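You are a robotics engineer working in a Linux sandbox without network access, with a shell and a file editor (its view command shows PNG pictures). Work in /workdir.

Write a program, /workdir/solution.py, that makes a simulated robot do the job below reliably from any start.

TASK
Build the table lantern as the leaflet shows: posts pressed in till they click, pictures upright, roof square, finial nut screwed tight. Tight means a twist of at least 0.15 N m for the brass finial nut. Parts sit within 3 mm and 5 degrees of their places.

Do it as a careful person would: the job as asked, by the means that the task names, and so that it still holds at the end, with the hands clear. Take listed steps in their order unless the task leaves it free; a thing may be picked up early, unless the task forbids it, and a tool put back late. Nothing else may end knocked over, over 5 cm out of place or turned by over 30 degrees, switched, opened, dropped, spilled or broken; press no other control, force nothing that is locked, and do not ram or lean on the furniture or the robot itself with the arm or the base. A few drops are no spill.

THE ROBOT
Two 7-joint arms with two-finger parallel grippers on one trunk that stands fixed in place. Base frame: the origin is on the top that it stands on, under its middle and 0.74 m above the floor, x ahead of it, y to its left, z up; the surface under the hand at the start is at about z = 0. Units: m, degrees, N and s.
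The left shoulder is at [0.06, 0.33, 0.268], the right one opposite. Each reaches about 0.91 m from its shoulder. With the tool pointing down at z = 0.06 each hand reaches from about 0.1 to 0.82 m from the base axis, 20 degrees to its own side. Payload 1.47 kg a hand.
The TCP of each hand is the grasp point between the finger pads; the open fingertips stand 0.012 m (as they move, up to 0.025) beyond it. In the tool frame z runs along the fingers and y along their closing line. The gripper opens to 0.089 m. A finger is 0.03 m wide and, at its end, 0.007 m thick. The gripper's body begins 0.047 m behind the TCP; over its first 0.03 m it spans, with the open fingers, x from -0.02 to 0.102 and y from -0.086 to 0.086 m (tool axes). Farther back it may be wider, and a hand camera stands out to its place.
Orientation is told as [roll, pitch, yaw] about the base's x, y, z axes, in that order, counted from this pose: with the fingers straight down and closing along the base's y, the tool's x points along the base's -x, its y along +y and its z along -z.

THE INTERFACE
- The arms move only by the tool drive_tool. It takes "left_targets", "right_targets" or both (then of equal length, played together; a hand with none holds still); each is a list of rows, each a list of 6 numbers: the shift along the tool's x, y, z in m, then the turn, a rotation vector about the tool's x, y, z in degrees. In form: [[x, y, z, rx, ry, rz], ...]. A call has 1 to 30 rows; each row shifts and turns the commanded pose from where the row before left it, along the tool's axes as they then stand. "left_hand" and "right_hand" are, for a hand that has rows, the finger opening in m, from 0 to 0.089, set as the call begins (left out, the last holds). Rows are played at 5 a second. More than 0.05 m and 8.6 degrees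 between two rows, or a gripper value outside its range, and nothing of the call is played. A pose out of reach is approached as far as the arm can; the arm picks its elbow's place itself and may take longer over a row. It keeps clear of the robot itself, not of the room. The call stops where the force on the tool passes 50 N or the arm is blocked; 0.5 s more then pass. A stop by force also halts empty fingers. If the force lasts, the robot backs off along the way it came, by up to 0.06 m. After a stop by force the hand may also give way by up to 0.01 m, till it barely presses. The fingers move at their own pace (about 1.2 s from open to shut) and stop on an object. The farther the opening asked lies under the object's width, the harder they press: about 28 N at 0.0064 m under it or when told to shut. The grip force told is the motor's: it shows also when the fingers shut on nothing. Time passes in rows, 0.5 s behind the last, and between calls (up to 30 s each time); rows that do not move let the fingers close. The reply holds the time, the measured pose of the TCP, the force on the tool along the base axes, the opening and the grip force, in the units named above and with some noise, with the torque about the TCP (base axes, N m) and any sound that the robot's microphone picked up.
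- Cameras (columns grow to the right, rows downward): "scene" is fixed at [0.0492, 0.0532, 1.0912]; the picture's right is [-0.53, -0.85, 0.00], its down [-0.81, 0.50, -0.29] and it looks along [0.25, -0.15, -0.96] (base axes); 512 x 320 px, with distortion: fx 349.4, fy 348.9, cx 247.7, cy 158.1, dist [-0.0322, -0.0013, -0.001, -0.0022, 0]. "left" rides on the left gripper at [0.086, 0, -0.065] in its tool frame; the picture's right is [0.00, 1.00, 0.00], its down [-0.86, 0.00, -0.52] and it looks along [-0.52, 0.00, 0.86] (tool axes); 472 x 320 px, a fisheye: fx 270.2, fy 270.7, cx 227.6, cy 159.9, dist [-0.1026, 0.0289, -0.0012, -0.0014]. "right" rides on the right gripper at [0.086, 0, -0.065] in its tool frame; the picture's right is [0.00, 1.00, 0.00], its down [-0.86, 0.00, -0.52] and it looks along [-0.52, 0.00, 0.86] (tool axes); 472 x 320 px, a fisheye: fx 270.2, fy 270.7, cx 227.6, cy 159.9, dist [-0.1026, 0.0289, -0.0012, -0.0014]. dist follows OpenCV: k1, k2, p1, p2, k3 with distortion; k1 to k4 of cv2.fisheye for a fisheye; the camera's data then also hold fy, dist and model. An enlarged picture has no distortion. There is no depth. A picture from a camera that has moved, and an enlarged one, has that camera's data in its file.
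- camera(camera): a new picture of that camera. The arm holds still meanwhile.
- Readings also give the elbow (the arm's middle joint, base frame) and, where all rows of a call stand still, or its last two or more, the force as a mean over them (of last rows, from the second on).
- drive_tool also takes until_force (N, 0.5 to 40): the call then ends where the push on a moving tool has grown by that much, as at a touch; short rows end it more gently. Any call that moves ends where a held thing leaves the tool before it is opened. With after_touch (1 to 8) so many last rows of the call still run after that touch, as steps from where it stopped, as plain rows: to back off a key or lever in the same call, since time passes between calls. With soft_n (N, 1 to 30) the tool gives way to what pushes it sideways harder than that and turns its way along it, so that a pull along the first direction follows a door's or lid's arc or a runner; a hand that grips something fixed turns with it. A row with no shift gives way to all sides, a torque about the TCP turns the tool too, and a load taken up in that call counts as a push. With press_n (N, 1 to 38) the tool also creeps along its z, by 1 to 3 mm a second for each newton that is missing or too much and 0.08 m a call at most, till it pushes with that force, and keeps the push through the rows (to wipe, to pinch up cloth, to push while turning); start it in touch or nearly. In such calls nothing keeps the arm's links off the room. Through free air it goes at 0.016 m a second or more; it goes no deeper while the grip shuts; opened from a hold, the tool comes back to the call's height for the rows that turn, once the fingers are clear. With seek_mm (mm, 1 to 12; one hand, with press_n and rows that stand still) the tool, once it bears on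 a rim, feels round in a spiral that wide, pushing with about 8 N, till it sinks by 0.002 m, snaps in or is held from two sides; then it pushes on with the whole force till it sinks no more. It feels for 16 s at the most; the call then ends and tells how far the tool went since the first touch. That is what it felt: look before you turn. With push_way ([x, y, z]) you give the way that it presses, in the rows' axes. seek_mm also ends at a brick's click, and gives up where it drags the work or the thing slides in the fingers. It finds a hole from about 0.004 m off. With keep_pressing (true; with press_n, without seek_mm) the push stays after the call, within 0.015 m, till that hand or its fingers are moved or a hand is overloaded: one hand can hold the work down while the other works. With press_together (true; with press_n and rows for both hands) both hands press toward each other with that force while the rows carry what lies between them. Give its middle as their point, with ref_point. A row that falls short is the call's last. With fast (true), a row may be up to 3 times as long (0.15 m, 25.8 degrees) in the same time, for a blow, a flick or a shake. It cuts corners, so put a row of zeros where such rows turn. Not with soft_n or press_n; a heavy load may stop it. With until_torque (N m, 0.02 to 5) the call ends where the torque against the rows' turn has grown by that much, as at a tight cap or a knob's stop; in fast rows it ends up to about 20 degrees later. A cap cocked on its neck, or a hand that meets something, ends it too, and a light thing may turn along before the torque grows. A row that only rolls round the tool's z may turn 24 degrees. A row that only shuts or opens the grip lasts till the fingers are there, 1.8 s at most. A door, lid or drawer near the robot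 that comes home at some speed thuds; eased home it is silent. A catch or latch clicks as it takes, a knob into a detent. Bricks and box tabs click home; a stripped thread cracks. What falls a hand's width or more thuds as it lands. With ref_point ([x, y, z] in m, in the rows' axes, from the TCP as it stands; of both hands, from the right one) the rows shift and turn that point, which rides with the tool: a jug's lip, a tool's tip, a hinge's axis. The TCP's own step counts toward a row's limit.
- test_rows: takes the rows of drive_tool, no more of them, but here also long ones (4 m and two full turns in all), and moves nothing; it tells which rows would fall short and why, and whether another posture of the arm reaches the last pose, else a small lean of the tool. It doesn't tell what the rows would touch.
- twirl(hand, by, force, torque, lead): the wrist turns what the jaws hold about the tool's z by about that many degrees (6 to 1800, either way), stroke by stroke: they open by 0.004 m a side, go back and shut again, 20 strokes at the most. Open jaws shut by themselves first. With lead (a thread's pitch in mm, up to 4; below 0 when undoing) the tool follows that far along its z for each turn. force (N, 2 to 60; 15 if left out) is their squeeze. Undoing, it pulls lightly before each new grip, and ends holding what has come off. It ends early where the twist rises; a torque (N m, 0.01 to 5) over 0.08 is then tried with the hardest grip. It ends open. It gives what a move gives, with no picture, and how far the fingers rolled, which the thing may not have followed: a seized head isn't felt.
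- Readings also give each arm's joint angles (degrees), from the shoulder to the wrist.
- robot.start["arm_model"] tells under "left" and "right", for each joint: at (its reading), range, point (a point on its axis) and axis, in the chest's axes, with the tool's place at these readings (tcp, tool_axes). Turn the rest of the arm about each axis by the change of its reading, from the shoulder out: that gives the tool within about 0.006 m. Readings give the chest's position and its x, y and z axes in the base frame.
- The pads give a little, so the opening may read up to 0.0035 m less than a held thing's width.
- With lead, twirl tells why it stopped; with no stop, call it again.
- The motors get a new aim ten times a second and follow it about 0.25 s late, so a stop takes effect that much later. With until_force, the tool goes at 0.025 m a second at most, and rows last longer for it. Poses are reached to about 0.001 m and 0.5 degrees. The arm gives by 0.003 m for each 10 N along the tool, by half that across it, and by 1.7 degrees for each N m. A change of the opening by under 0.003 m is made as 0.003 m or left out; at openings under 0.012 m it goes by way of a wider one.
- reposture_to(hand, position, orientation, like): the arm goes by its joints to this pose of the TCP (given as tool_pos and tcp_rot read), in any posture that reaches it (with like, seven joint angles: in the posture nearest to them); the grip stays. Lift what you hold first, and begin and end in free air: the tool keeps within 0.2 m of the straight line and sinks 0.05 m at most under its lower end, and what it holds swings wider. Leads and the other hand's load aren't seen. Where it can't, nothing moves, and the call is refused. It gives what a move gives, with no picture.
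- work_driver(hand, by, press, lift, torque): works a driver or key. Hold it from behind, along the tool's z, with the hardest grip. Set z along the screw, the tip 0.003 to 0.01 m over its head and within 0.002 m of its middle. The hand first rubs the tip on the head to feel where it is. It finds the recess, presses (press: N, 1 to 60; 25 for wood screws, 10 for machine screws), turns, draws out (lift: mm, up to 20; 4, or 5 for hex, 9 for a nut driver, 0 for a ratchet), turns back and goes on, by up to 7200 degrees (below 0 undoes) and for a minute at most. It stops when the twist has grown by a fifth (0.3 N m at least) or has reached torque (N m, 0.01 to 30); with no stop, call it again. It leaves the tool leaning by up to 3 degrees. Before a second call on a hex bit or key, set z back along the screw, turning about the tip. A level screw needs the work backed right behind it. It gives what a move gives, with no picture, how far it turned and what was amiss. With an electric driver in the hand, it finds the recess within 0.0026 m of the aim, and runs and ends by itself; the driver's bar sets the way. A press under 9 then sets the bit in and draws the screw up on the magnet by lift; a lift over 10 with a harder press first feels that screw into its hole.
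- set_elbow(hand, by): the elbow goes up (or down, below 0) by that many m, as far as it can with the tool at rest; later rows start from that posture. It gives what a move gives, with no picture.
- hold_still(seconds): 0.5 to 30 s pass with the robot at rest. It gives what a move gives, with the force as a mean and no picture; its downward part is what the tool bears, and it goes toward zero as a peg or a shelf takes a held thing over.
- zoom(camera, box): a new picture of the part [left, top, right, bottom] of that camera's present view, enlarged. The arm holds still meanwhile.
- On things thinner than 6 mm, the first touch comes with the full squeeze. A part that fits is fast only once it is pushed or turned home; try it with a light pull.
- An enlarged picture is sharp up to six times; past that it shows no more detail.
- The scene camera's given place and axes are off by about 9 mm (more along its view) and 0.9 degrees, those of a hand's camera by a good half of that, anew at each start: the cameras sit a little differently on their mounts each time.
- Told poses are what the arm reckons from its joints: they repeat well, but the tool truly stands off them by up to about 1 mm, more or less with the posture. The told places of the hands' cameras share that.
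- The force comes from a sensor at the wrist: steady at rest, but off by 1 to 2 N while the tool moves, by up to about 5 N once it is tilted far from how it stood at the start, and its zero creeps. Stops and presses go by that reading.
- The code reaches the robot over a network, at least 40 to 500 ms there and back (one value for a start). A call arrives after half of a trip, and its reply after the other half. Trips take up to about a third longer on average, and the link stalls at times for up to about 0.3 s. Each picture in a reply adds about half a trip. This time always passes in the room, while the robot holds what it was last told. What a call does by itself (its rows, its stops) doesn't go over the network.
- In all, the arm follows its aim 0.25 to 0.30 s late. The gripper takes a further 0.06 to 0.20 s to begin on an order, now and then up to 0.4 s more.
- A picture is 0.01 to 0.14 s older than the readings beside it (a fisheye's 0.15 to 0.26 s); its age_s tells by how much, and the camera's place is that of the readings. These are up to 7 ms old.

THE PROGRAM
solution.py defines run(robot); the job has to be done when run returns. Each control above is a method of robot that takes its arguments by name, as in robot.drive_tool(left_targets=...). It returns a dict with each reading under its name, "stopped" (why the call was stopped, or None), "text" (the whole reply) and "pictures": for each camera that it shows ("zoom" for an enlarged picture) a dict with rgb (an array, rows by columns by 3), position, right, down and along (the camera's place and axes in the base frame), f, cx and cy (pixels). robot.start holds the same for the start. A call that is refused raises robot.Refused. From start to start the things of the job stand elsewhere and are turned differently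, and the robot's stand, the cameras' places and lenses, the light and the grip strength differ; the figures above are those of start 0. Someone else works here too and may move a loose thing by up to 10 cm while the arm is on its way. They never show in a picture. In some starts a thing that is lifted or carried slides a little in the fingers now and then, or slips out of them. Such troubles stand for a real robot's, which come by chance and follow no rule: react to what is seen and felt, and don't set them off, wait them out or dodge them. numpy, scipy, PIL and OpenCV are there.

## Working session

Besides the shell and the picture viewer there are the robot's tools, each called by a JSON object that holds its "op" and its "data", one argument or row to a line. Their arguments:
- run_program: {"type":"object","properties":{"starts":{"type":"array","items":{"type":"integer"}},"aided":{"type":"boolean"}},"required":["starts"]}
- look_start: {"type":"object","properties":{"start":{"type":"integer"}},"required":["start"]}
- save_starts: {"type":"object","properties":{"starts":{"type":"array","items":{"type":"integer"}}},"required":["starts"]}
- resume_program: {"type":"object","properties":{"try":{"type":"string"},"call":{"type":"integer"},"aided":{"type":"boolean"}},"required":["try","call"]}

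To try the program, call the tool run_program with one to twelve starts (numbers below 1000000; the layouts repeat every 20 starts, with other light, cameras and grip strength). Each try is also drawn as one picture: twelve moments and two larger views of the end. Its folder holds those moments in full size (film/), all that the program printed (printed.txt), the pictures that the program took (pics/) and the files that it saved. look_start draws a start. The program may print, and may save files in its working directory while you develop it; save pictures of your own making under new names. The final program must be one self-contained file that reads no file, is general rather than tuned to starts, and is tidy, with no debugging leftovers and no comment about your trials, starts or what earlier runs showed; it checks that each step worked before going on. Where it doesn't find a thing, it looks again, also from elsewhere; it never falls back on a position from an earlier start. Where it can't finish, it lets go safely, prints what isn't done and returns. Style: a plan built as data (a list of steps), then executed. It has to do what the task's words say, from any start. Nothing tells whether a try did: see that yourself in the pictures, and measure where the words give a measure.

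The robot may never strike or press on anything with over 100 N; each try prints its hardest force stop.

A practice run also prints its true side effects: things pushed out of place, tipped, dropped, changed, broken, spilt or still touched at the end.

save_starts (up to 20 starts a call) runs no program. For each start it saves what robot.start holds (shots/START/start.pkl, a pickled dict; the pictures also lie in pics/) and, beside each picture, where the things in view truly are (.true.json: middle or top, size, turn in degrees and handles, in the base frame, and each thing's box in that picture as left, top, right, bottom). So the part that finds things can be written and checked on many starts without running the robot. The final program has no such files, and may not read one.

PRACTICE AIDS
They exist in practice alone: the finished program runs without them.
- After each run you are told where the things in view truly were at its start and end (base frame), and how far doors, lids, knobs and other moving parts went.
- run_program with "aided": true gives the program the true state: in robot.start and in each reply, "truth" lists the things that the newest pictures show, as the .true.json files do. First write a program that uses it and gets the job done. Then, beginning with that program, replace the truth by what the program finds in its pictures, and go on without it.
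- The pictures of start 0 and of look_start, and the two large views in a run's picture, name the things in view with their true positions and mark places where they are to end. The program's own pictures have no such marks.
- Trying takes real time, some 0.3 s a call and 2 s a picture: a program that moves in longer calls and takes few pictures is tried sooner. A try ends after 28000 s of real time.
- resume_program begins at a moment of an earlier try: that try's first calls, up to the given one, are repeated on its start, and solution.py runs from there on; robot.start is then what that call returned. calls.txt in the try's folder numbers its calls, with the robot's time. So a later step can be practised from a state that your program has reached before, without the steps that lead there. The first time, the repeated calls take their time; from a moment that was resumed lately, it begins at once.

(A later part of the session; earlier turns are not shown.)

```bash
cd /workdir; cat dev/src/c_find.py dev/src/d_hand.py
```

```text
# ---------------------------------------------------------------- finding things on the table

CELL = 4 * MM
GRID = np.stack(np.meshgrid(np.arange(-0.04, 0.84, CELL), np.arange(-0.8, 0.6, CELL), indexing="ij"), axis=2)
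COLOURS = ("red", "brown", "brass", "white", "black")


def ramp(value, low, high):
    return np.clip((value - low) / (high - low), 0, 1)


def colour_maps(view, masked):
    """How much each pixel has of each colour, judged against the table's; the last map tells if it counts."""
    logs = np.log(view.rgb.astype(np.float32) + 6)
    shades = np.dstack([logs[..., 0] - logs[..., 1], logs[..., 1] - logs[..., 2], logs.mean(axis=2)])
    table = spots(np.arange(0.1, 0.55, 0.02), np.arange(-0.66, 0.45, 0.02), [0])
    shades -= np.median(sample(shades, view.project(table[view.shows(table)])[None])[0], axis=0)
    warm, yellow, light = shades.transpose(2, 0, 1)
    glare = ramp(view.rgb[..., 1].astype(np.float32), 225, 245) * ramp(view.rgb[..., 0].astype(np.float32), 245, 252)
    counts = np.ones_like(light)
    for shape, pose in [*view.in_front, *masked]:
        for solid in shape.solids:
            pixels = view.project(carry(pose, skin_of(solid, 0.02)))
            cv2.fillConvexPoly(counts, cv2.convexHull(pixels.astype(np.int32)), 0)
    maps = [ramp(warm - 0.5 * yellow, 0.06, 0.16),
            ramp(-light, 0.4, 0.8) * ramp(warm, 0.06, 0.16),
            np.maximum(ramp(yellow, 0.25, 0.55) * ramp(yellow - warm, 0.15, 0.45), glare),
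            ramp(-yellow, 0.04, 0.1) * ramp(-warm, 0.02, 0.06) * ramp(light, -0.6, -0.3),
            ramp(-light, 0.4, 0.8) * ramp(warm, 0.25, 0.15) * ramp(yellow, 0.4, 0.2), 1]
    return np.array([cv2.GaussianBlur(counts * colour, (0, 0), 0.8) for colour in maps], np.float32)


class Survey:
    """Wide pictures of the table, laid over one another level by level, but for the `masked` items."""

    def __init__(self, views, masked=()):
        self.views, self.maps, self.layers = views, [colour_maps(view, masked) for view in views], {}

    def layer(self, z):
        """The share of the pictures that show each colour at each cell, at about the given height."""
        level = round(z / 0.008)
        if level not in self.layers:
            points = np.dstack([GRID, np.full(GRID.shape[:2], level * 0.008)])
            total = 0
            for view, maps in zip(self.views, self.maps):
                pixels = view.project(points).astype(np.float32)
                total = total + np.array([cv2.remap(image, pixels, None, cv2.INTER_LINEAR) for image in maps])
            self.layers[level] = dict(zip(COLOURS, total[:-1] / np.maximum(total[-1], 1.3)))
        return self.layers[level]

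    def colour_score(self, shape, pose):
        """How well the colours at that pose agree with the shape's."""
        score = 0
        for colour, points, weight in shape.probes:
            for point in carry(pose, points):
                cell = np.clip((point[:2] - GRID[0, 0]) / CELL, 0, np.array(GRID.shape[:2]) - 1).round().astype(int)
                score += self.layer(point[2])[colour][tuple(cell)] * weight / len(points)
        return score

    def candidates(self, shape, yaws, taken):
        """Poses at which the shape's colours show, the best first, clear of the `taken` items."""
        rows, columns = GRID.shape[:2]
        best, turn = np.zeros((2, rows, columns), np.float32)
        for yaw in yaws:
            score = np.zeros_like(best)
            for colour, points, weight in shape.probes:
                for x, y, z in carry(flat(yaw=yaw), points):
                    i, j = round(x / CELL), round(y / CELL)
                    part = self.layer(z)[colour][max(i, 0):rows + min(i, 0), max(j, 0):columns + min(j, 0)]
                    score[max(-i, 0):rows - max(i, 0), max(-j, 0):columns - max(j, 0)] += part * (weight / len(points))
            turn[score > best] = yaw
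            best = np.maximum(best, score)
        for other, pose in taken:
            cells = (carry(pose, other.points)[:, 1::-1] - GRID[0, 0, ::-1]) / CELL
            border = cv2.convexHull(cells.round().astype(np.int32))
            cv2.polylines(cv2.fillConvexPoly(best, border, 0), [border], True, 0, round(0.024 / CELL))
        while best.max() > 0:
            cell = np.unravel_index(best.argmax(), best.shape)
            yield flat(*GRID[cell], 0, turn[cell])
            best[np.linalg.norm(GRID - GRID[cell], axis=2) < 0.03] = 0

    def find(self, lot, taken):
        """Where the items of a lot show best, after a merit that is about 1.5 for a clear find."""
        group = Group([Item(shape, inverse(lot[0].pose) @ pose) for shape, pose in lot])
        spans, yaws = {X: 8 * MM, Y: 8 * MM}, [0.0]
        if lot[0].shape not in ROUND:
            spans[YAW] = 0.014 / group.radius
            yaws = np.arange(0, 2 * np.pi, 1.5 * CELL / group.radius)
        finds = []
        for pose in [*itertools.islice(self.candidates(group, yaws, taken), 3), lot[0].pose]:
            pose = fit(self.views, Item(group, pose), spans, taken).pose
            items, merits = [Item(shape, pose @ offset) for shape, offset in group.items], []
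            for k, (shape, pose) in enumerate(items):
                play = {Y: 2 * MM, ROLL: 2.5 * DEG} if shape is PANEL else {X: 2 * MM, Y: 2 * MM}
                found = fit(self.views, items[k], play, taken + items[:k] + items[k + 1:])
                items[k] = Item(shape, found.pose)
                merits.append(self.colour_score(shape, found.pose) + found.score)
            finds.append((min(merits[1:] or merits), merits[0], items))
        merit, _, items = max(finds, key=lambda find: find[0] + find[1])
        return merit, items

    def strays(self, kind, near):
        """Where the colours tell of a part that has fallen near a place, the likeliest first."""
        shape, found = kind.shape, []
        for tilt in {0, 90} & set(kind.tilts):
            group = Group([Item(shape, resting(shape, pose_of(turn=(0, tilt * DEG, 0))))])
            yaws = [0.0] if shape in ROUND and not tilt else np.arange(0, 2 * np.pi, 2 * CELL / group.radius)
            for pose in itertools.islice(self.candidates(group, yaws, []), 4):
                found.append((self.colour_score(group, pose) / (1 + (apart(pose, near) / 0.3) ** 2), pose))
        places = []
        for _, pose in sorted(found, key=lambda entry: -entry[0]):
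            places += [pose] * all(apart(pose, place) > 0.03 for place in places)
        return places


def resting(shape, turn):
    """The pose of a turned shape that rests on the table, with its middle over the origin."""
    pose = turn @ flat(z=-shape.top / 2)
    return raised(pose, -carry(pose, shape.points)[:, 2].min())


def locate(views, kind, place, others):
    """Fits a part that rests at about the given place, tilted any way, and is none of the others."""
    shape, fits = kind.shape, [Fit(place, 0, 0)]
    slack, size = 0.004 + 0.1 * shape.radius, max(shape.radius, shape.top / 2)
    others = [other for other in others if apart(other.pose, place) < other.shape.radius + 0.15]
    wide = {X: 0.012 + 0.15 * shape.top, Y: 0.012 + 0.15 * shape.top, Z: 0.016}
    narrow = {X: 3 * MM, Y: 3 * MM, Z: 3 * MM, ROLL: slack / size, PITCH: slack / size}
    narrow.update({} if shape in ROUND else {YAW: 0.6 * slack / shape.radius})
    for tilt in np.array(kind.tilts) * DEG:
        ways = np.arange(0, 2 * np.pi, slack / size / max(np.sin(tilt), 1e-3))
        spins = [0] if shape in ROUND or tilt == QUARTER else np.arange(0, kind.period, slack / shape.radius)
        guesses = []
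        for way, spin in itertools.product(ways, spins):
            pose = raised(place @ resting(shape, flat(yaw=way) @ pose_of(turn=(0, tilt, 0)) @ flat(yaw=spin)), 0.013)
            guesses.append(grid_search(views, Item(shape, pose), wide, others, place, finest=slack / 2))
        for pose, _, _ in sorted(guesses, key=lambda guess: -guess[1])[:4]:
            found = fit(views, Item(shape, pose), narrow, others, pose @ flat(z=shape.top / 2))
            known = any(other.shape is shape and apart(other.pose, found.pose) < 0.012 for other in others)
            fits += [found] * (found.count > 60 and not known)
        best = max(fits, key=lambda found: (found.score - 0.35) * found.count)
        if best.score > 0.8 and shape not in ROUND:
            break
    return best


# ---------------------------------------------------------------- a hand

STILL = [0.0] * 6
OPEN = 0.089


class Hand:
    """One arm with its gripper and its camera."""

    def __init__(self, robot, name):
        self.robot, self.name = robot, name
        self.side = 1 if name == "left" else -1
        self.shoulder = np.array([0.06, 0.33 * self.side])
        self.mount, self.calibrated = np.zeros(6), False
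        self.clicked = False            # whether a click was heard since the fingers last moved
        self.read(robot.start)
        self.aim, self.readings = self.pose, 1
        picture = robot.start["pictures"][name]
        axes = Rotation.from_matrix(np.column_stack([picture["right"], picture["down"], picture["along"]]))
        self.lens = View(picture, pose_of(picture["position"], axes.as_rotvec()), self.mount)
        self.camera = inverse(self.pose) @ self.lens.told
        self.load = None                # what it holds, as an Item in the tool's frame
        self.origin = None              # where that lay

    def read(self, reply):
        turn = Rotation.from_euler("xyz", reply[self.name + "_tcp_rot"], degrees=True).as_rotvec()
        self.pose = pose_of(reply[self.name + "_tool_pos"], turn) @ DOWN
        self.opening = reply[self.name + "_opening"]
        self.joints = np.array(reply[self.name + "_joint angles"]) * DEG
        self.force = np.array(reply[self.name + "_force"])
        self.stopped = reply["stopped"] or ""
        self.touched = "as much as was asked" in self.stopped
        self.clicked |= "snap" in reply["text"] or "click" in reply["text"]

    def held(self):
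        return Item(self.load.shape, self.pose @ self.load.pose)

    def holds(self, width):
        return max(width - 3.5 * MM, 1.5 * MM) < self.opening < width + 2.5 * MM

    def gap(self, target):
        """How far the held part is above the target."""
        return self.held().pose[2, 3] - target[2, 3]

    def polar(self, tool):
        """A tool pose as radius, bearing and height from the shoulder, the wrist's twist, and the lean."""
        x, y = tool[:2, 3] - self.shoulder
        bearing, yaw = np.arctan2(y, x), yaw_of(tool @ DOWN)
        twist = self.side * (yaw - bearing) % (2 * np.pi)
        return np.array([np.hypot(x, y), bearing, tool[2, 3], twist, *turn_of(flat(yaw=-yaw) @ tool @ DOWN)])

    def from_polar(self, polar):
        radius, bearing, z, twist = polar[:4]
        x, y = self.shoulder + radius * np.array([np.cos(bearing), np.sin(bearing)])
        return flat(x, y, z, bearing + self.side * twist) @ pose_of(turn=polar[4:]) @ DOWN

    def out_to(self, tool, radius):
        """The tool pose, moved out from the shoulder to at least that radius."""
        polar = self.polar(tool)
        return self.from_polar([max(polar[0], radius), *polar[1:]])

    def arc(self, start, goal, step=0.04):
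        """Poses from start to goal that swing round the shoulder and keep the wrist within its range."""
        a, b = self.polar(start), self.polar(goal)
        if abs(wrap(a[3])) < 45 * DEG and np.allclose(start[:3, :3], self.aim[:3, :3]):
            a[3] = wrap(a[3]) + 2 * np.pi * (self.joints[6] > 0)
        d = b - a
        length = np.linalg.norm([d[0], d[1] * max(a[0], b[0]), d[2]])
        turning = np.hypot(d[1] + self.side * d[3], np.linalg.norm(d[4:]))
        count = int(np.ceil(max(length / step, turning / (7.5 * DEG), 1)))
        return [self.from_polar(a + d * k / count) for k in range(1, count + 1)]

    @staticmethod
    def straight(start, goal, step=0.02):
        shift, turn = goal[:3, 3] - start[:3, 3], turn_of(inverse(start) @ goal)
        count = int(np.ceil(max(np.linalg.norm(shift) / step, np.linalg.norm(turn) / (5 * DEG), 1)))
        return [shifted(start, shift * k / count) @ pose_of(turn=turn * k / count) for k in range(1, count + 1)]

    def rows_along(self, path):
        steps = [inverse(a) @ b for a, b in zip([self.aim] + path, path)]
        return [[*map(float, step[:3, 3]), *map(float, turn_of(step) / DEG)] for step in steps]

    def follow(self, path, opening=None, **options):
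        """Drives the tool through the poses. Tells whether it got to the last one.

        The rows count from the commanded pose, which is not told: `aim` keeps track of it.
        """
        if opening is not None:
            options[self.name + "_hand"] = float(np.clip(opening, 0, OPEN))
        for first in range(0, len(path), 30):
            start, part = self.aim, path[first:first + 30]
            self.read(self.robot.drive_tool(**{self.name + "_targets": self.rows_along(part)}, **options))
            if self.touched:
                way = part[-1][:3, 3] - start[:3, 3]
                self.aim = shifted(start, way * (way @ (self.pose - start)[:3, 3]) / (way @ way))
                return False
            miss = inverse(part[-1]) @ self.pose
            if self.stopped or np.linalg.norm(miss[:3, 3]) > 6 * MM or np.linalg.norm(turn_of(miss)) > 2 * DEG:
                self.aim, self.readings = self.pose, 1
                return False
            self.aim, self.readings = part[-1], self.readings + 1
            if np.linalg.norm(self.force) < 3:
                share = 1 / min(self.readings, 6)
                self.aim = self.aim @ pose_of(miss[:3, 3] * share * 1.3, turn_of(miss) * share)
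        return True

    def move(self, goal, step=0.02, rest=0, **options):
        return self.follow(self.straight(self.aim, goal, step) + [goal] * rest, **options)

    def sink(self, depth, force, step=0.004):
        """Goes straight down until the push grows by `force`, by `depth` at the most."""
        self.move(raised(self.aim, -depth), step, until_force=force)

    def hang(self, tool):
        """How far the gripper and what it holds reach below the TCP, at a tool pose."""
        points = [gripper_corners(0.012), gripper_corners(self.opening)]
        points += [carry(self.load.pose, self.load.shape.points)] if self.load else []
        return -(np.vstack(points) @ tool[2, :3]).min()

    def room(self, tool, opening, points):
        """How far the points stay from the gripper and from the wrist's housing, at a tool pose."""
        x, y, z = carry(inverse(tool), points).T
        gaps = [np.linalg.norm(np.maximum([np.maximum(back - x, x - front), np.abs(y) - side, z - end], 0), axis=0).min()
                for back, front, side, end in gripper_boxes(opening)]
        wrist = carry(tool, (0, 0, -0.247))
        outward = np.cross(tool[:3, 2], np.cross([*(wrist[:2] - self.shoulder), 0], tool[:3, 2]))
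        housing = wrist - 0.076 * outward / np.linalg.norm(outward)
        return max(0, min(*gaps, np.linalg.norm(points - housing, axis=1).min() - 0.065))

    def strain(self, tool):
        """How far a tool pose lies outside the arm's easy reach."""
        wrist = tool[:3, 3] - 0.247 * tool[:3, 2]
        span = np.hypot(np.hypot(*(wrist[:2] - self.shoulder)) - 0.076, wrist[2] - 0.268)
        return max(0, span - 0.61, 0.14 - span, 0.25 - np.hypot(*(wrist[:2] - self.shoulder * [1, -1])))

    def route(self, goal, floor):
        """Poses that lead to the goal: up, across with everything above the height `floor`, and down."""
        if apart(self.aim, goal) < 3 * MM and np.linalg.norm(turn_of(inverse(self.aim) @ goal)) < 2 * DEG:
            return self.straight(self.aim, goal, 0.03)
        height = floor + max(self.hang(pose) for pose in [self.aim, *self.arc(self.aim, goal)])
        up, over = (raised(pose, max(0, height - pose[2, 3])) for pose in (self.aim, goal))
        rise = self.straight(self.aim, up, 0.03) if up[2, 3] > self.aim[2, 3] + 2 * MM else []
        return rise + self.arc(up, over) + self.straight(over, goal, 0.03)

    def reaches(self, *legs):
        """Whether the arm can follow the paths, one after the other."""
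        path = [pose for leg in legs for pose in leg[::-1][::max(1, len(leg) // 6)][::-1]]
        return "fall short" not in self.robot.test_rows(**{self.name + "_targets": self.rows_along(path)})["text"]

    def grip(self, opening):
        self.follow([self.aim] * 2, opening)
        self.clicked = False

    def rest(self, seconds=0.5):
        self.read(self.robot.hold_still(seconds=seconds))

    def twirl(self, degrees, torque):
        """Screws on what lies between the fingers. Tells whether the twist rose to the torque."""
        self.read(self.robot.twirl(hand=self.name, by=degrees, force=15, torque=torque, lead=1.0))
        self.aim, self.readings = self.pose, 1
        return "rose to the torque" in self.stopped

    def drift(self):
        """How far the elbow has drifted to a side, where the arm soon meets its limits."""
        return max(abs(self.joints[2]), 0.8 * abs(self.joints[0] + self.side * self.polar(self.pose)[1]))

    def raise_elbow(self):
        """Brings an elbow that has drifted aside back up, with the tool at rest."""
        if self.drift() > 25 * DEG:
            self.read(self.robot.set_elbow(hand=self.name, by=0.3))

    def unwind(self):
        """Takes the arm back to its usual posture, which swings the tool about a little."""
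        _, bearing, _, twist = self.polar(self.pose)[:4] / DEG
        turn = Rotation.from_matrix((self.pose @ DOWN)[:3, :3]).as_euler("xyz", degrees=True)
        posture = [float(-self.side * bearing), -29, 0, 127, 0, 82, float(twist - 180)]
        with contextlib.suppress(self.robot.Refused):
            self.read(self.robot.reposture_to(hand=self.name, position=self.pose[:3, 3].tolist(),
                                              orientation=turn.tolist(), like=posture))
            self.aim, self.readings = self.pose, 1

    def eyeing(self, point, distance, twist, pitch=0.0, off_axis=10 * DEG):
        """A tool pose from which the camera sees the point, `off_axis` away from the fingers."""
        bearing = np.arctan2(*(point[:2] - self.shoulder)[::-1])
        tool = flat(yaw=bearing + self.side * twist) @ pose_of(turn=(0, pitch, 0)) @ DOWN
        sight = carry(tool @ self.camera, distance * np.array([0, -np.sin(off_axis), np.cos(off_axis)]))
        return shifted(tool, point - sight)

    def view_from(self, tool):
        """The camera's model for a tool pose, good for projecting only."""
        self.lens.told = tool @ self.camera
        self.lens.set_mount(self.mount)
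        return self.lens

    def look(self, points=None, margin=0.01):
        """A picture, enlarged to the given points if there are any."""
        if points is None:
            picture = self.robot.camera(camera=self.name)["pictures"][self.name]
        else:
            lens = self.view_from(self.pose)
            pixels = np.clip(lens.project(points), 0, lens.size)
            half = max(30, np.ptp(pixels, axis=0).max() / 2 + margin / lens.pixel_size(points.mean(axis=0)))
            half = np.minimum(half, lens.size / 2)
            middle = np.clip((pixels.min(axis=0) + pixels.max(axis=0)) / 2, half, lens.size - half)
            box = [int(v) for v in (*(middle - half), *(middle + half))]
            picture = self.robot.zoom(camera=self.name, box=box)["pictures"]["zoom"]
        return View(picture, self.pose @ self.camera, self.mount, [Item(finger_shape(self.opening), self.pose)])
```

```bash
cd /workdir; sed -n 1,330p dev/src/e_job.py
```

```text
# ---------------------------------------------------------------- the job

# width: between the fingers; grip: height of the TCP on the part; gap: opening for the approach;
# period: the turn after which the part is the same; aside: how far it is held aside to see the lantern;
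# tilts: about how it may come to rest after a fall, in degrees
Kind = namedtuple("Kind", "name shape width grip gap period aside tilts")
KINDS = {kind.name: kind for kind in [
    Kind("socket", SOCKET, 0.046, 0.0405, 0.070, 15 * DEG, 0, (0, 25, 90, 180)),
    Kind("candle", CANDLE, 0.037, 0.060, 0.060, 15 * DEG, 0, (0, 20, 90)),
    Kind("post", POST, 0.018, 0.134, 0.040, QUARTER, 0, (0, 7)),
    Kind("panel", PANEL, 0.0036, 0.127, 0.024, np.pi, 0, (0, 12, 24)),
    Kind("frame", FRAME, 0.006, 0.047, 0.030, QUARTER, 0.05, (0, 12, 24)),
    Kind("roof", ROOF, 0.030, 0.054, 0.055, QUARTER, 0.08, (0, 12, 24, 38)),
    Kind("nut", NUT, 0.026, 0.028, 0.050, 15 * DEG, 0, (0, 90, 124)),
]}

# seat: the part's place on the base; entry: how far above it the part first meets the lantern;
# loose: how far above it the part may lie before it is fastened
Step = namedtuple("Step", "name kind seat entry loose fasten")

Grasp = namedtuple("Grasp", "cost item hand penalty tool")

# Where the hands look for things: x, y and the wrist's twist in degrees. The last is for looking again.
STATIONS = {"left": [(0.33, 0.0, 50), (0.27, 0.22, 100), (0.36, -0.05, 215), (0.40, 0.18, 175)],
            "right": [(0.34, -0.18, 50), (0.30, -0.42, 95), (0.38, -0.25, 200), (0.48, -0.50, 150)]}
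# Views of the base for calibrating a camera: twist in degrees, distance, pitch in degrees.
CLOSE_VIEWS = [(230, 0.29, 0), (170, 0.29, 20), (110, 0.30, 0), (50, 0.40, 0)]
# How far the tool may lean toward its camera's side on a part, in degrees, and what that costs.
LEANS = {0: 0, 15: 0.0065, -15: 0.007, 25: 0.011}
# How a round part that lies is taken to stand it up: how far from its foot, and with what lean in degrees.
LYING = {SOCKET: (0.017, 0), CANDLE: (0.022, 20), NUT: (0.015, 10)}
# Where a part that meets a rim is tried next.
TAPS = np.vstack([(0, 0), ring(1.0 * MM, 0, 5)[[0, 2, 4, 1, 3], :2], ring(2.2 * MM, 0, 9)[:, :2]])
ATTEMPTS = 7


def lies(pose):
    return lean_of(pose) > 55 * DEG


def grasp_on(kind, yaw, lean):
    """The tool's pose on a part; the fingertips reach no lower on it for leaning."""
    height = kind.grip + 0.015 * abs(np.sin(lean)) - fingertip(kind.width) * (1 - np.cos(lean))
    return flat(z=height, yaw=yaw) @ pose_of(turn=(0, -lean, 0)) @ DOWN


def grasp_across(kind, pose, lean, turn):
    """The tool's pose across a round part that lies; unless turned, with the part's top toward the camera."""
    yaw = np.arctan2(-pose[1, 2], -pose[0, 2]) + turn
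    tool = flat(*carry(pose, (0, 0, LYING[kind.shape][0])), yaw) @ pose_of(turn=(0, -lean, 0)) @ DOWN
    ground = carry(pose, kind.shape.points)[:, 2].min()
    spare = carry(tool, gripper_corners(kind.width)[:4])[:, 2].min() - 2.5 * MM - (ground if ground > 8 * MM else 0)
    return tool @ flat(z=spare / np.cos(lean))


class Job:
    """The two hands, and what is known of the table and of the lantern."""

    def __init__(self, robot):
        self.robot = robot
        self.hands = [Hand(robot, "right"), Hand(robot, "left")]
        self.lots, self.missing = dict(LOTS), set(LOTS)
        self.base = flat()              # pose of the lantern's base
        self.built = []                 # Items on the base, in its frame
        self.surveys, self.surveyed = 0, False
        self.far, self.right = 0.7, -0.7    # x and y up to which the table is known to be free of walls
        self.stray = None               # where the step's part was last known, if it has gone astray
        self.tried = []                 # tool poses already chosen in this step
        self.needed = 0.55              # the share of a thing's edges that has to show where it is expected

    def lantern(self, levels=(-1, 1)):
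        items = [Item(BASE, flat()), *self.built]
        newest = [item for item in items if item.shape is items[-1].shape]
        return Item(Group(items, levels, items[:1] if len(items) < 4 else newest), self.base)

    def loose(self, but=None):
        return [item for name, lot in self.lots.items() if name not in self.missing for item in lot if item is not but]

    def seat_under(self, step, pose):
        """The step's seat, turned to match, if a part at that pose already lies on it."""
        offset = inverse(self.base @ step.seat) @ pose
        twist = 0 if step.kind.shape in ROUND else wrap(yaw_of(offset), step.kind.period)
        if apart(offset, flat()) < 4 * MM and abs(offset[2, 3]) < step.loose + 5 * MM:
            if lean_of(offset) < 4 * DEG and abs(twist) < 2.5 * DEG:
                return step.seat @ flat(yaw=yaw_of(offset) - twist)
        return None

    def obstacles(self, places, reach, but=None, above=-1):
        """Points of the things that stand within reach of any of the places, seen from above."""
        points = np.vstack([carry(pose, shape.skin) for shape, pose in [self.lantern(), *self.loose(but)]])
        near = np.any([np.hypot(*(points[:, :2] - place[:2, 3]).T) < reach for place in places], axis=0)
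        return np.vstack([points[near & (points[:, 2] > above)], (0, 0, -1)])

    def clear_of_walls(self, tool, opening=OPEN):
        x, y, _ = carry(tool, gripper_corners(opening)).T
        return x.max() < self.far + 0.02 and y.min() > self.right - 0.02

    # ------------------------------------------------------------ getting about

    def floor(self, hand, goal):
        """A height that clears everything on the way to the goal."""
        reach = 0.03 + max(0.05, hand.load.shape.radius if hand.load else 0)
        tallest = self.obstacles([hand.aim, *hand.arc(hand.aim, goal)], reach)[:, 2].max()
        return max(tallest, 0.183, self.lantern().shape.top) + 0.03

    def route(self, hand, goal):
        return hand.route(goal, self.floor(hand, goal))

    def free(self, hand):
        """Gets an arm going that is stuck: a step toward its easy reach, and the elbow back over the arm."""
        polar = hand.polar(hand.aim)
        polar[:3] += np.clip(0.33 - polar[0], -0.04, 0.04), 0, 0.04
        high = hand.aim[2, 3] - hand.hang(hand.aim) > self.obstacles([hand.aim], 0.25)[:, 2].max() + 0.05
        if high:
            hand.unwind()
        hand.move(hand.from_polar(polar), until_force=6)

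    def park(self, hand):
        twist = np.clip(hand.polar(hand.aim)[3], 60 * DEG, 200 * DEG)
        goal = hand.from_polar([0.33, hand.side * 50 * DEG, 0.38, twist, 0, 0, 0])
        for _ in range(3):
            if apart(hand.pose, goal) > 0.03 and not hand.follow(self.route(hand, goal)):
                if hand.pose[2, 3] - hand.hang(hand.pose) > self.floor(hand, goal) - 0.02:
                    hand.follow(hand.arc(hand.aim, goal))
                if apart(hand.pose, goal) > 0.03:
                    self.free(hand)
        hand.raise_elbow()
        if apart(hand.pose, goal) < 0.03 and hand.drift() > 35 * DEG:
            hand.unwind()

    def make_way(self, hand):
        for other in self.hands:
            if other is not hand:
                self.park(other)

    def travel(self, hand, goal, opening=None):
        self.make_way(hand)
        if not hand.follow(self.route(hand, goal) + [goal] * 2, opening):
            if "left the tool" in hand.stopped:
                raise Trouble(f"the {hand.name} hand lost its load")
            raise Stuck(f"the {hand.name} hand did not get where it was sent")

    # ------------------------------------------------------------ finding things

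    def eye(self, hand, point, distance, twist, pitch=0):
        """Takes the camera to where it sees the point, with an easier twist of the wrist if need be."""
        self.make_way(hand)
        twists = [twist + ease * (120 - twist) for ease in (0, 0.25, 0.5, 1)] + [70, 35]
        goals = [hand.eyeing(point, distance, twist * DEG, pitch * DEG) for twist in twists]
        for goal in filter(self.clear_of_walls, goals):
            if hand.reaches(self.route(hand, goal)):
                hand.follow(self.route(hand, goal) + [goal] * 2, OPEN)
                return

    def overview(self, hand):
        """Wide pictures of the hand's side of the table, from other places each time."""
        views = []
        aside = 0.04 * min(self.surveys, 1) * np.array([np.cos(2 * self.surveys), np.sin(2 * self.surveys), 0])
        for x, y, twist in STATIONS[hand.name][:4 if self.surveys else 3]:
            self.eye(hand, [x, y, 0] + aside, 0.5, twist, 20)
            views.append(hand.look())
        return views

    def calibrate(self, hand, wide):
        """Finds how the hand's camera sits, from views of the base from several sides."""
        views, top = [], self.base @ flat(z=BASE.top)
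        for twist, distance, pitch in CLOSE_VIEWS:
            self.eye(hand, top[:3, 3], distance, twist, pitch)
            views.append(hand.look(carry(self.base, BASE.points), 0.02))
        spans = {X: 0.02, Y: 0.02, Z: 0.012, YAW: 5 * DEG}
        fits = [fit([view], Item(BASE, self.base), spans, (), top) for view in views + wide]
        good = [(view, found.pose) for view, found in zip(views + wide, fits) if found.score > 0.5 and found.count > 100]
        if sum(view in views for view, _ in good) < 3:
            raise Lost("the base is not where it was")
        mount, base, borne = calibrate(*zip(*good))
        if borne < 0.75:
            raise Lost("the views of the base do not agree")
        hand.mount, hand.calibrated, self.base = mount, True, base
        for view in wide:
            view.set_mount(mount)

    def survey(self, step):
        """Finds the lantern and all that still lies on the table."""
        wide = {hand: self.overview(hand) for hand in self.hands if not hand.load}
        self.surveys += 1
        views = sum(wide.values(), [])
        survey = Survey(views)
        merit, (lantern,) = survey.find([self.lantern()], [])
        if merit < 0.9:
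            raise Lost("the lantern's base was not found")
        self.base = lantern.pose
        for hand in reversed(wide):
            if not hand.calibrated:
                self.calibrate(hand, wide[hand])
                survey = Survey(views)
        if self.stray is not None:
            self.lots[step.kind.name] = []
        taken = [self.lantern()]
        for name, lot in self.lots.items():
            merit, items = survey.find(lot, taken) if lot else (0, lot)
            if merit > 1.0:
                self.lots[name] = items
                self.missing.discard(name)
            elif lot and name == step.kind.name and self.surveys > 1:
                self.lots[name], self.stray = [], lot[0].pose
            taken += [] if name in self.missing else self.lots[name]
        x, y, _ = np.vstack([carry(pose, shape.points) for shape, pose in taken]).T
        self.far, self.right = max(self.far, x.max()), min(self.right, y.min())
        if self.stray is not None:
            self.search(step, views)
        self.surveyed = True

    def search(self, step, wide):
        """Finds a part that has fallen, by close looks at its seat and at the places where its colour shows."""
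        kind, seat = step.kind, self.base @ step.seat
        known = [Item(shape, self.base @ pose) for shape, pose in [Item(BASE, flat()), *self.built]] + self.loose()
        masked = [item for item in known if item.shape.top > 0.05 or item.shape.colour == kind.shape.colour]
        places = [place for place in Survey(wide, masked).strays(kind, self.stray)
                  if self.clear_of_walls(flat(*place[:2, 3]) @ DOWN, kind.gap)
                  and 0.12 < min(hand.polar(place)[0] for hand in self.hands) < 0.66]
        places = [seat] * int(apart(self.stray, seat) < 0.08) + places[:3]
        reach, fits = 0.03 + max(kind.shape.radius, kind.shape.top / 2), []
        for place in (flat(*place[:3, 3]) for place in places):
            hand, views = min(self.hands, key=lambda hand: abs(hand.polar(place)[0] - 0.38)), []
            for twist in np.array([50, 130, 210]) + 20 * (self.surveys % 3):
                self.eye(hand, carry(place, (0, 0, 0.02)), 0.38, twist)
                views.append(hand.look(carry(place, drum((reach, 0), (reach / 2, kind.shape.top))), 0))
            fits.append(locate(views, kind, place, known))
            if 0.45 < fits[-1].score < 0.7:
                middle = carry(fits[-1].pose, (0, 0, kind.shape.top / 2))
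                fits.append(locate(views, kind, flat(*middle[:2], place[2, 3]), known))
            if fits[-1].score > 0.7:
                break
        best = max(fits, key=lambda found: found.score, default=Fit(seat, 0, 0))
        if best.score < 0.45:
            raise Lost(f"the {kind.name} was not found")
        self.lots[kind.name], self.stray = [Item(kind.shape, best.pose)], best.pose
        self.missing.discard(kind.name)

    # ------------------------------------------------------------ taking a part

    def awkwardness(self, hand, tool, room):
        """The cost of a tool pose: nearness to things, turn of the wrist, and having been tried."""
        twist = hand.polar(tool)[3]
        if not 25 * DEG < twist < 335 * DEG:
            return np.inf
        repeats = sum(apart(tool, old) < 0.02 and abs(yaw_of(inverse(old) @ tool)) < 40 * DEG for old in self.tried)
        return ((abs(twist - hand.polar(hand.aim)[3]) + abs(twist - 150 * DEG)) * MM + 0.006 * repeats
                + max(0, 0.012 - room) * (1 if room else 3) + hand.strain(tool))

    def tool_poses(self, step, item):
        """Poses of the tool on the item that would do for the step, each with a penalty."""
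        kind = step.kind
        if lies(item.pose):
            if kind.shape not in LYING:
                return []
            ways = [(LYING[kind.shape][1], 0, 0), (0, np.pi, 0.02), (15, np.pi, 0.025), (-15, np.pi, 0.03)]
            return [(grasp_across(kind, item.pose, lean * DEG, turn), penalty) for lean, turn, penalty in ways]
        leans = LEANS if self.seat_under(step, item.pose) is None else [0]
        grasps = [(grasp_on(kind, yaw, lean * DEG), lean) for lean in leans for yaw in np.arange(0, 359 * DEG, kind.period)]
        return [(item.pose @ grasp, LEANS[lean] * (2 if kind.shape is NUT else 1)) for grasp, lean in grasps
                if carry(step.seat @ grasp, gripper_corners(kind.width))[:, 2].min() >= BASE.top]

    def carrying_height(self, kind):
        return max(0.213, self.lantern().shape.top + 0.03) + kind.grip

    def grasps(self, step, item):
        """The ways to take the item for the step that leave room for the hand."""
        kind, seat = step.kind, self.base @ step.seat
        obstacles = self.obstacles([item.pose], 0.3, item)
        on_stud = (np.hypot(*(obstacles[:, :2] - item.pose[:2, 3]).T) < 0.012) & (obstacles[:, 2] > 0.2)
        obstacles = obstacles[~on_stud]
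        seated = self.seat_under(step, item.pose) is not None
        height = self.carrying_height(kind)
        for tool, penalty in self.tool_poses(step, item):
            if (carry(tool, gripper_corners(kind.width))[:, 2].min() < 0 or lean_of(tool @ DOWN) > 45 * DEG
                    or not self.clear_of_walls(tool, kind.gap)):
                continue
            stops = [raised(tool, height - tool[2, 3]), flat(*seat[:2, 3], height) @ DOWN, raised(seat, kind.grip) @ DOWN]
            for hand in self.hands:
                room = hand.room(tool, kind.gap, obstacles)
                cost = (self.awkwardness(hand, tool, room) + max(map(hand.strain, stops))
                        + 0.05 * max(np.hypot(*(stop[:2, 3] - hand.shoulder)) for stop in stops)
                        + 0.01 * apart(hand.pose, seat) + penalty)
                if (room > 1 * MM or seated) and np.isfinite(cost):
                    yield Grasp(cost, item, hand, penalty, tool)

    @staticmethod
    def approach(kind, tool, extra=0.0):
        """The tool pose drawn back till the fingers are clear of the part."""
        return tool @ flat(z=kind.grip - kind.shape.top - 0.035 - extra)

    def choose(self, step):
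        """The best way to take a part for the step that the arm can reach."""
        items = self.lots.get(step.kind.name) if self.stray is not None else self.loose()
        items = [item for item in items if item.shape is step.kind.shape]
        if not items:
            raise Lost(f"the {step.kind.name} was not found")
        tests = Counter()
        for grasp in sorted((grasp for item in items for grasp in self.grasps(step, item)), key=lambda grasp: grasp.cost):
            hand, above = grasp.hand, self.approach(step.kind, grasp.tool, 0.04)
            tests[hand, grasp.penalty] += 1
            if tests[hand, grasp.penalty] > 3:
                continue
            self.make_way(hand)
            hand.raise_elbow()
            if hand.drift() > 55 * DEG:
                self.park(hand)
            if hand.opening > step.kind.gap + 4 * MM:
                hand.grip(step.kind.gap)
            lifted = raised(grasp.tool, max(0, self.carrying_height(step.kind) - grasp.tool[2, 3]))
            if hand.reaches(self.route(hand, above), [grasp.tool], hand.straight(grasp.tool, lifted, 0.06)):
                self.tried.append(grasp.tool)
                return grasp
        raise Lost(f"no {step.kind.name} is within reach")

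    def measure(self, hand, kind, item, above):
        """Fits a part from close above. A panel shows only its edge from there, so it is also seen from aside."""
        spans, views = {X: 0.012, Y: 0.012}, []
        if kind.shape not in ROUND or lies(item.pose):
            spans[YAW] = 6 * DEG
        if kind.shape is PANEL:
            spans[ROLL] = 3 * DEG
            sides = [above @ pose_of((0, y, 0)) for y in (-0.045, 0.045)]
            self.travel(hand, min(sides, key=lambda side: abs(hand.polar(side)[0] - 0.35)), kind.gap)
            views.append(hand.look(carry(item.pose, kind.shape.points), 0.015))
            hand.move(above, rest=2)
        else:
            self.travel(hand, above, kind.gap)
        views.append(hand.look(carry(item.pose, kind.shape.points), 0.015))
```

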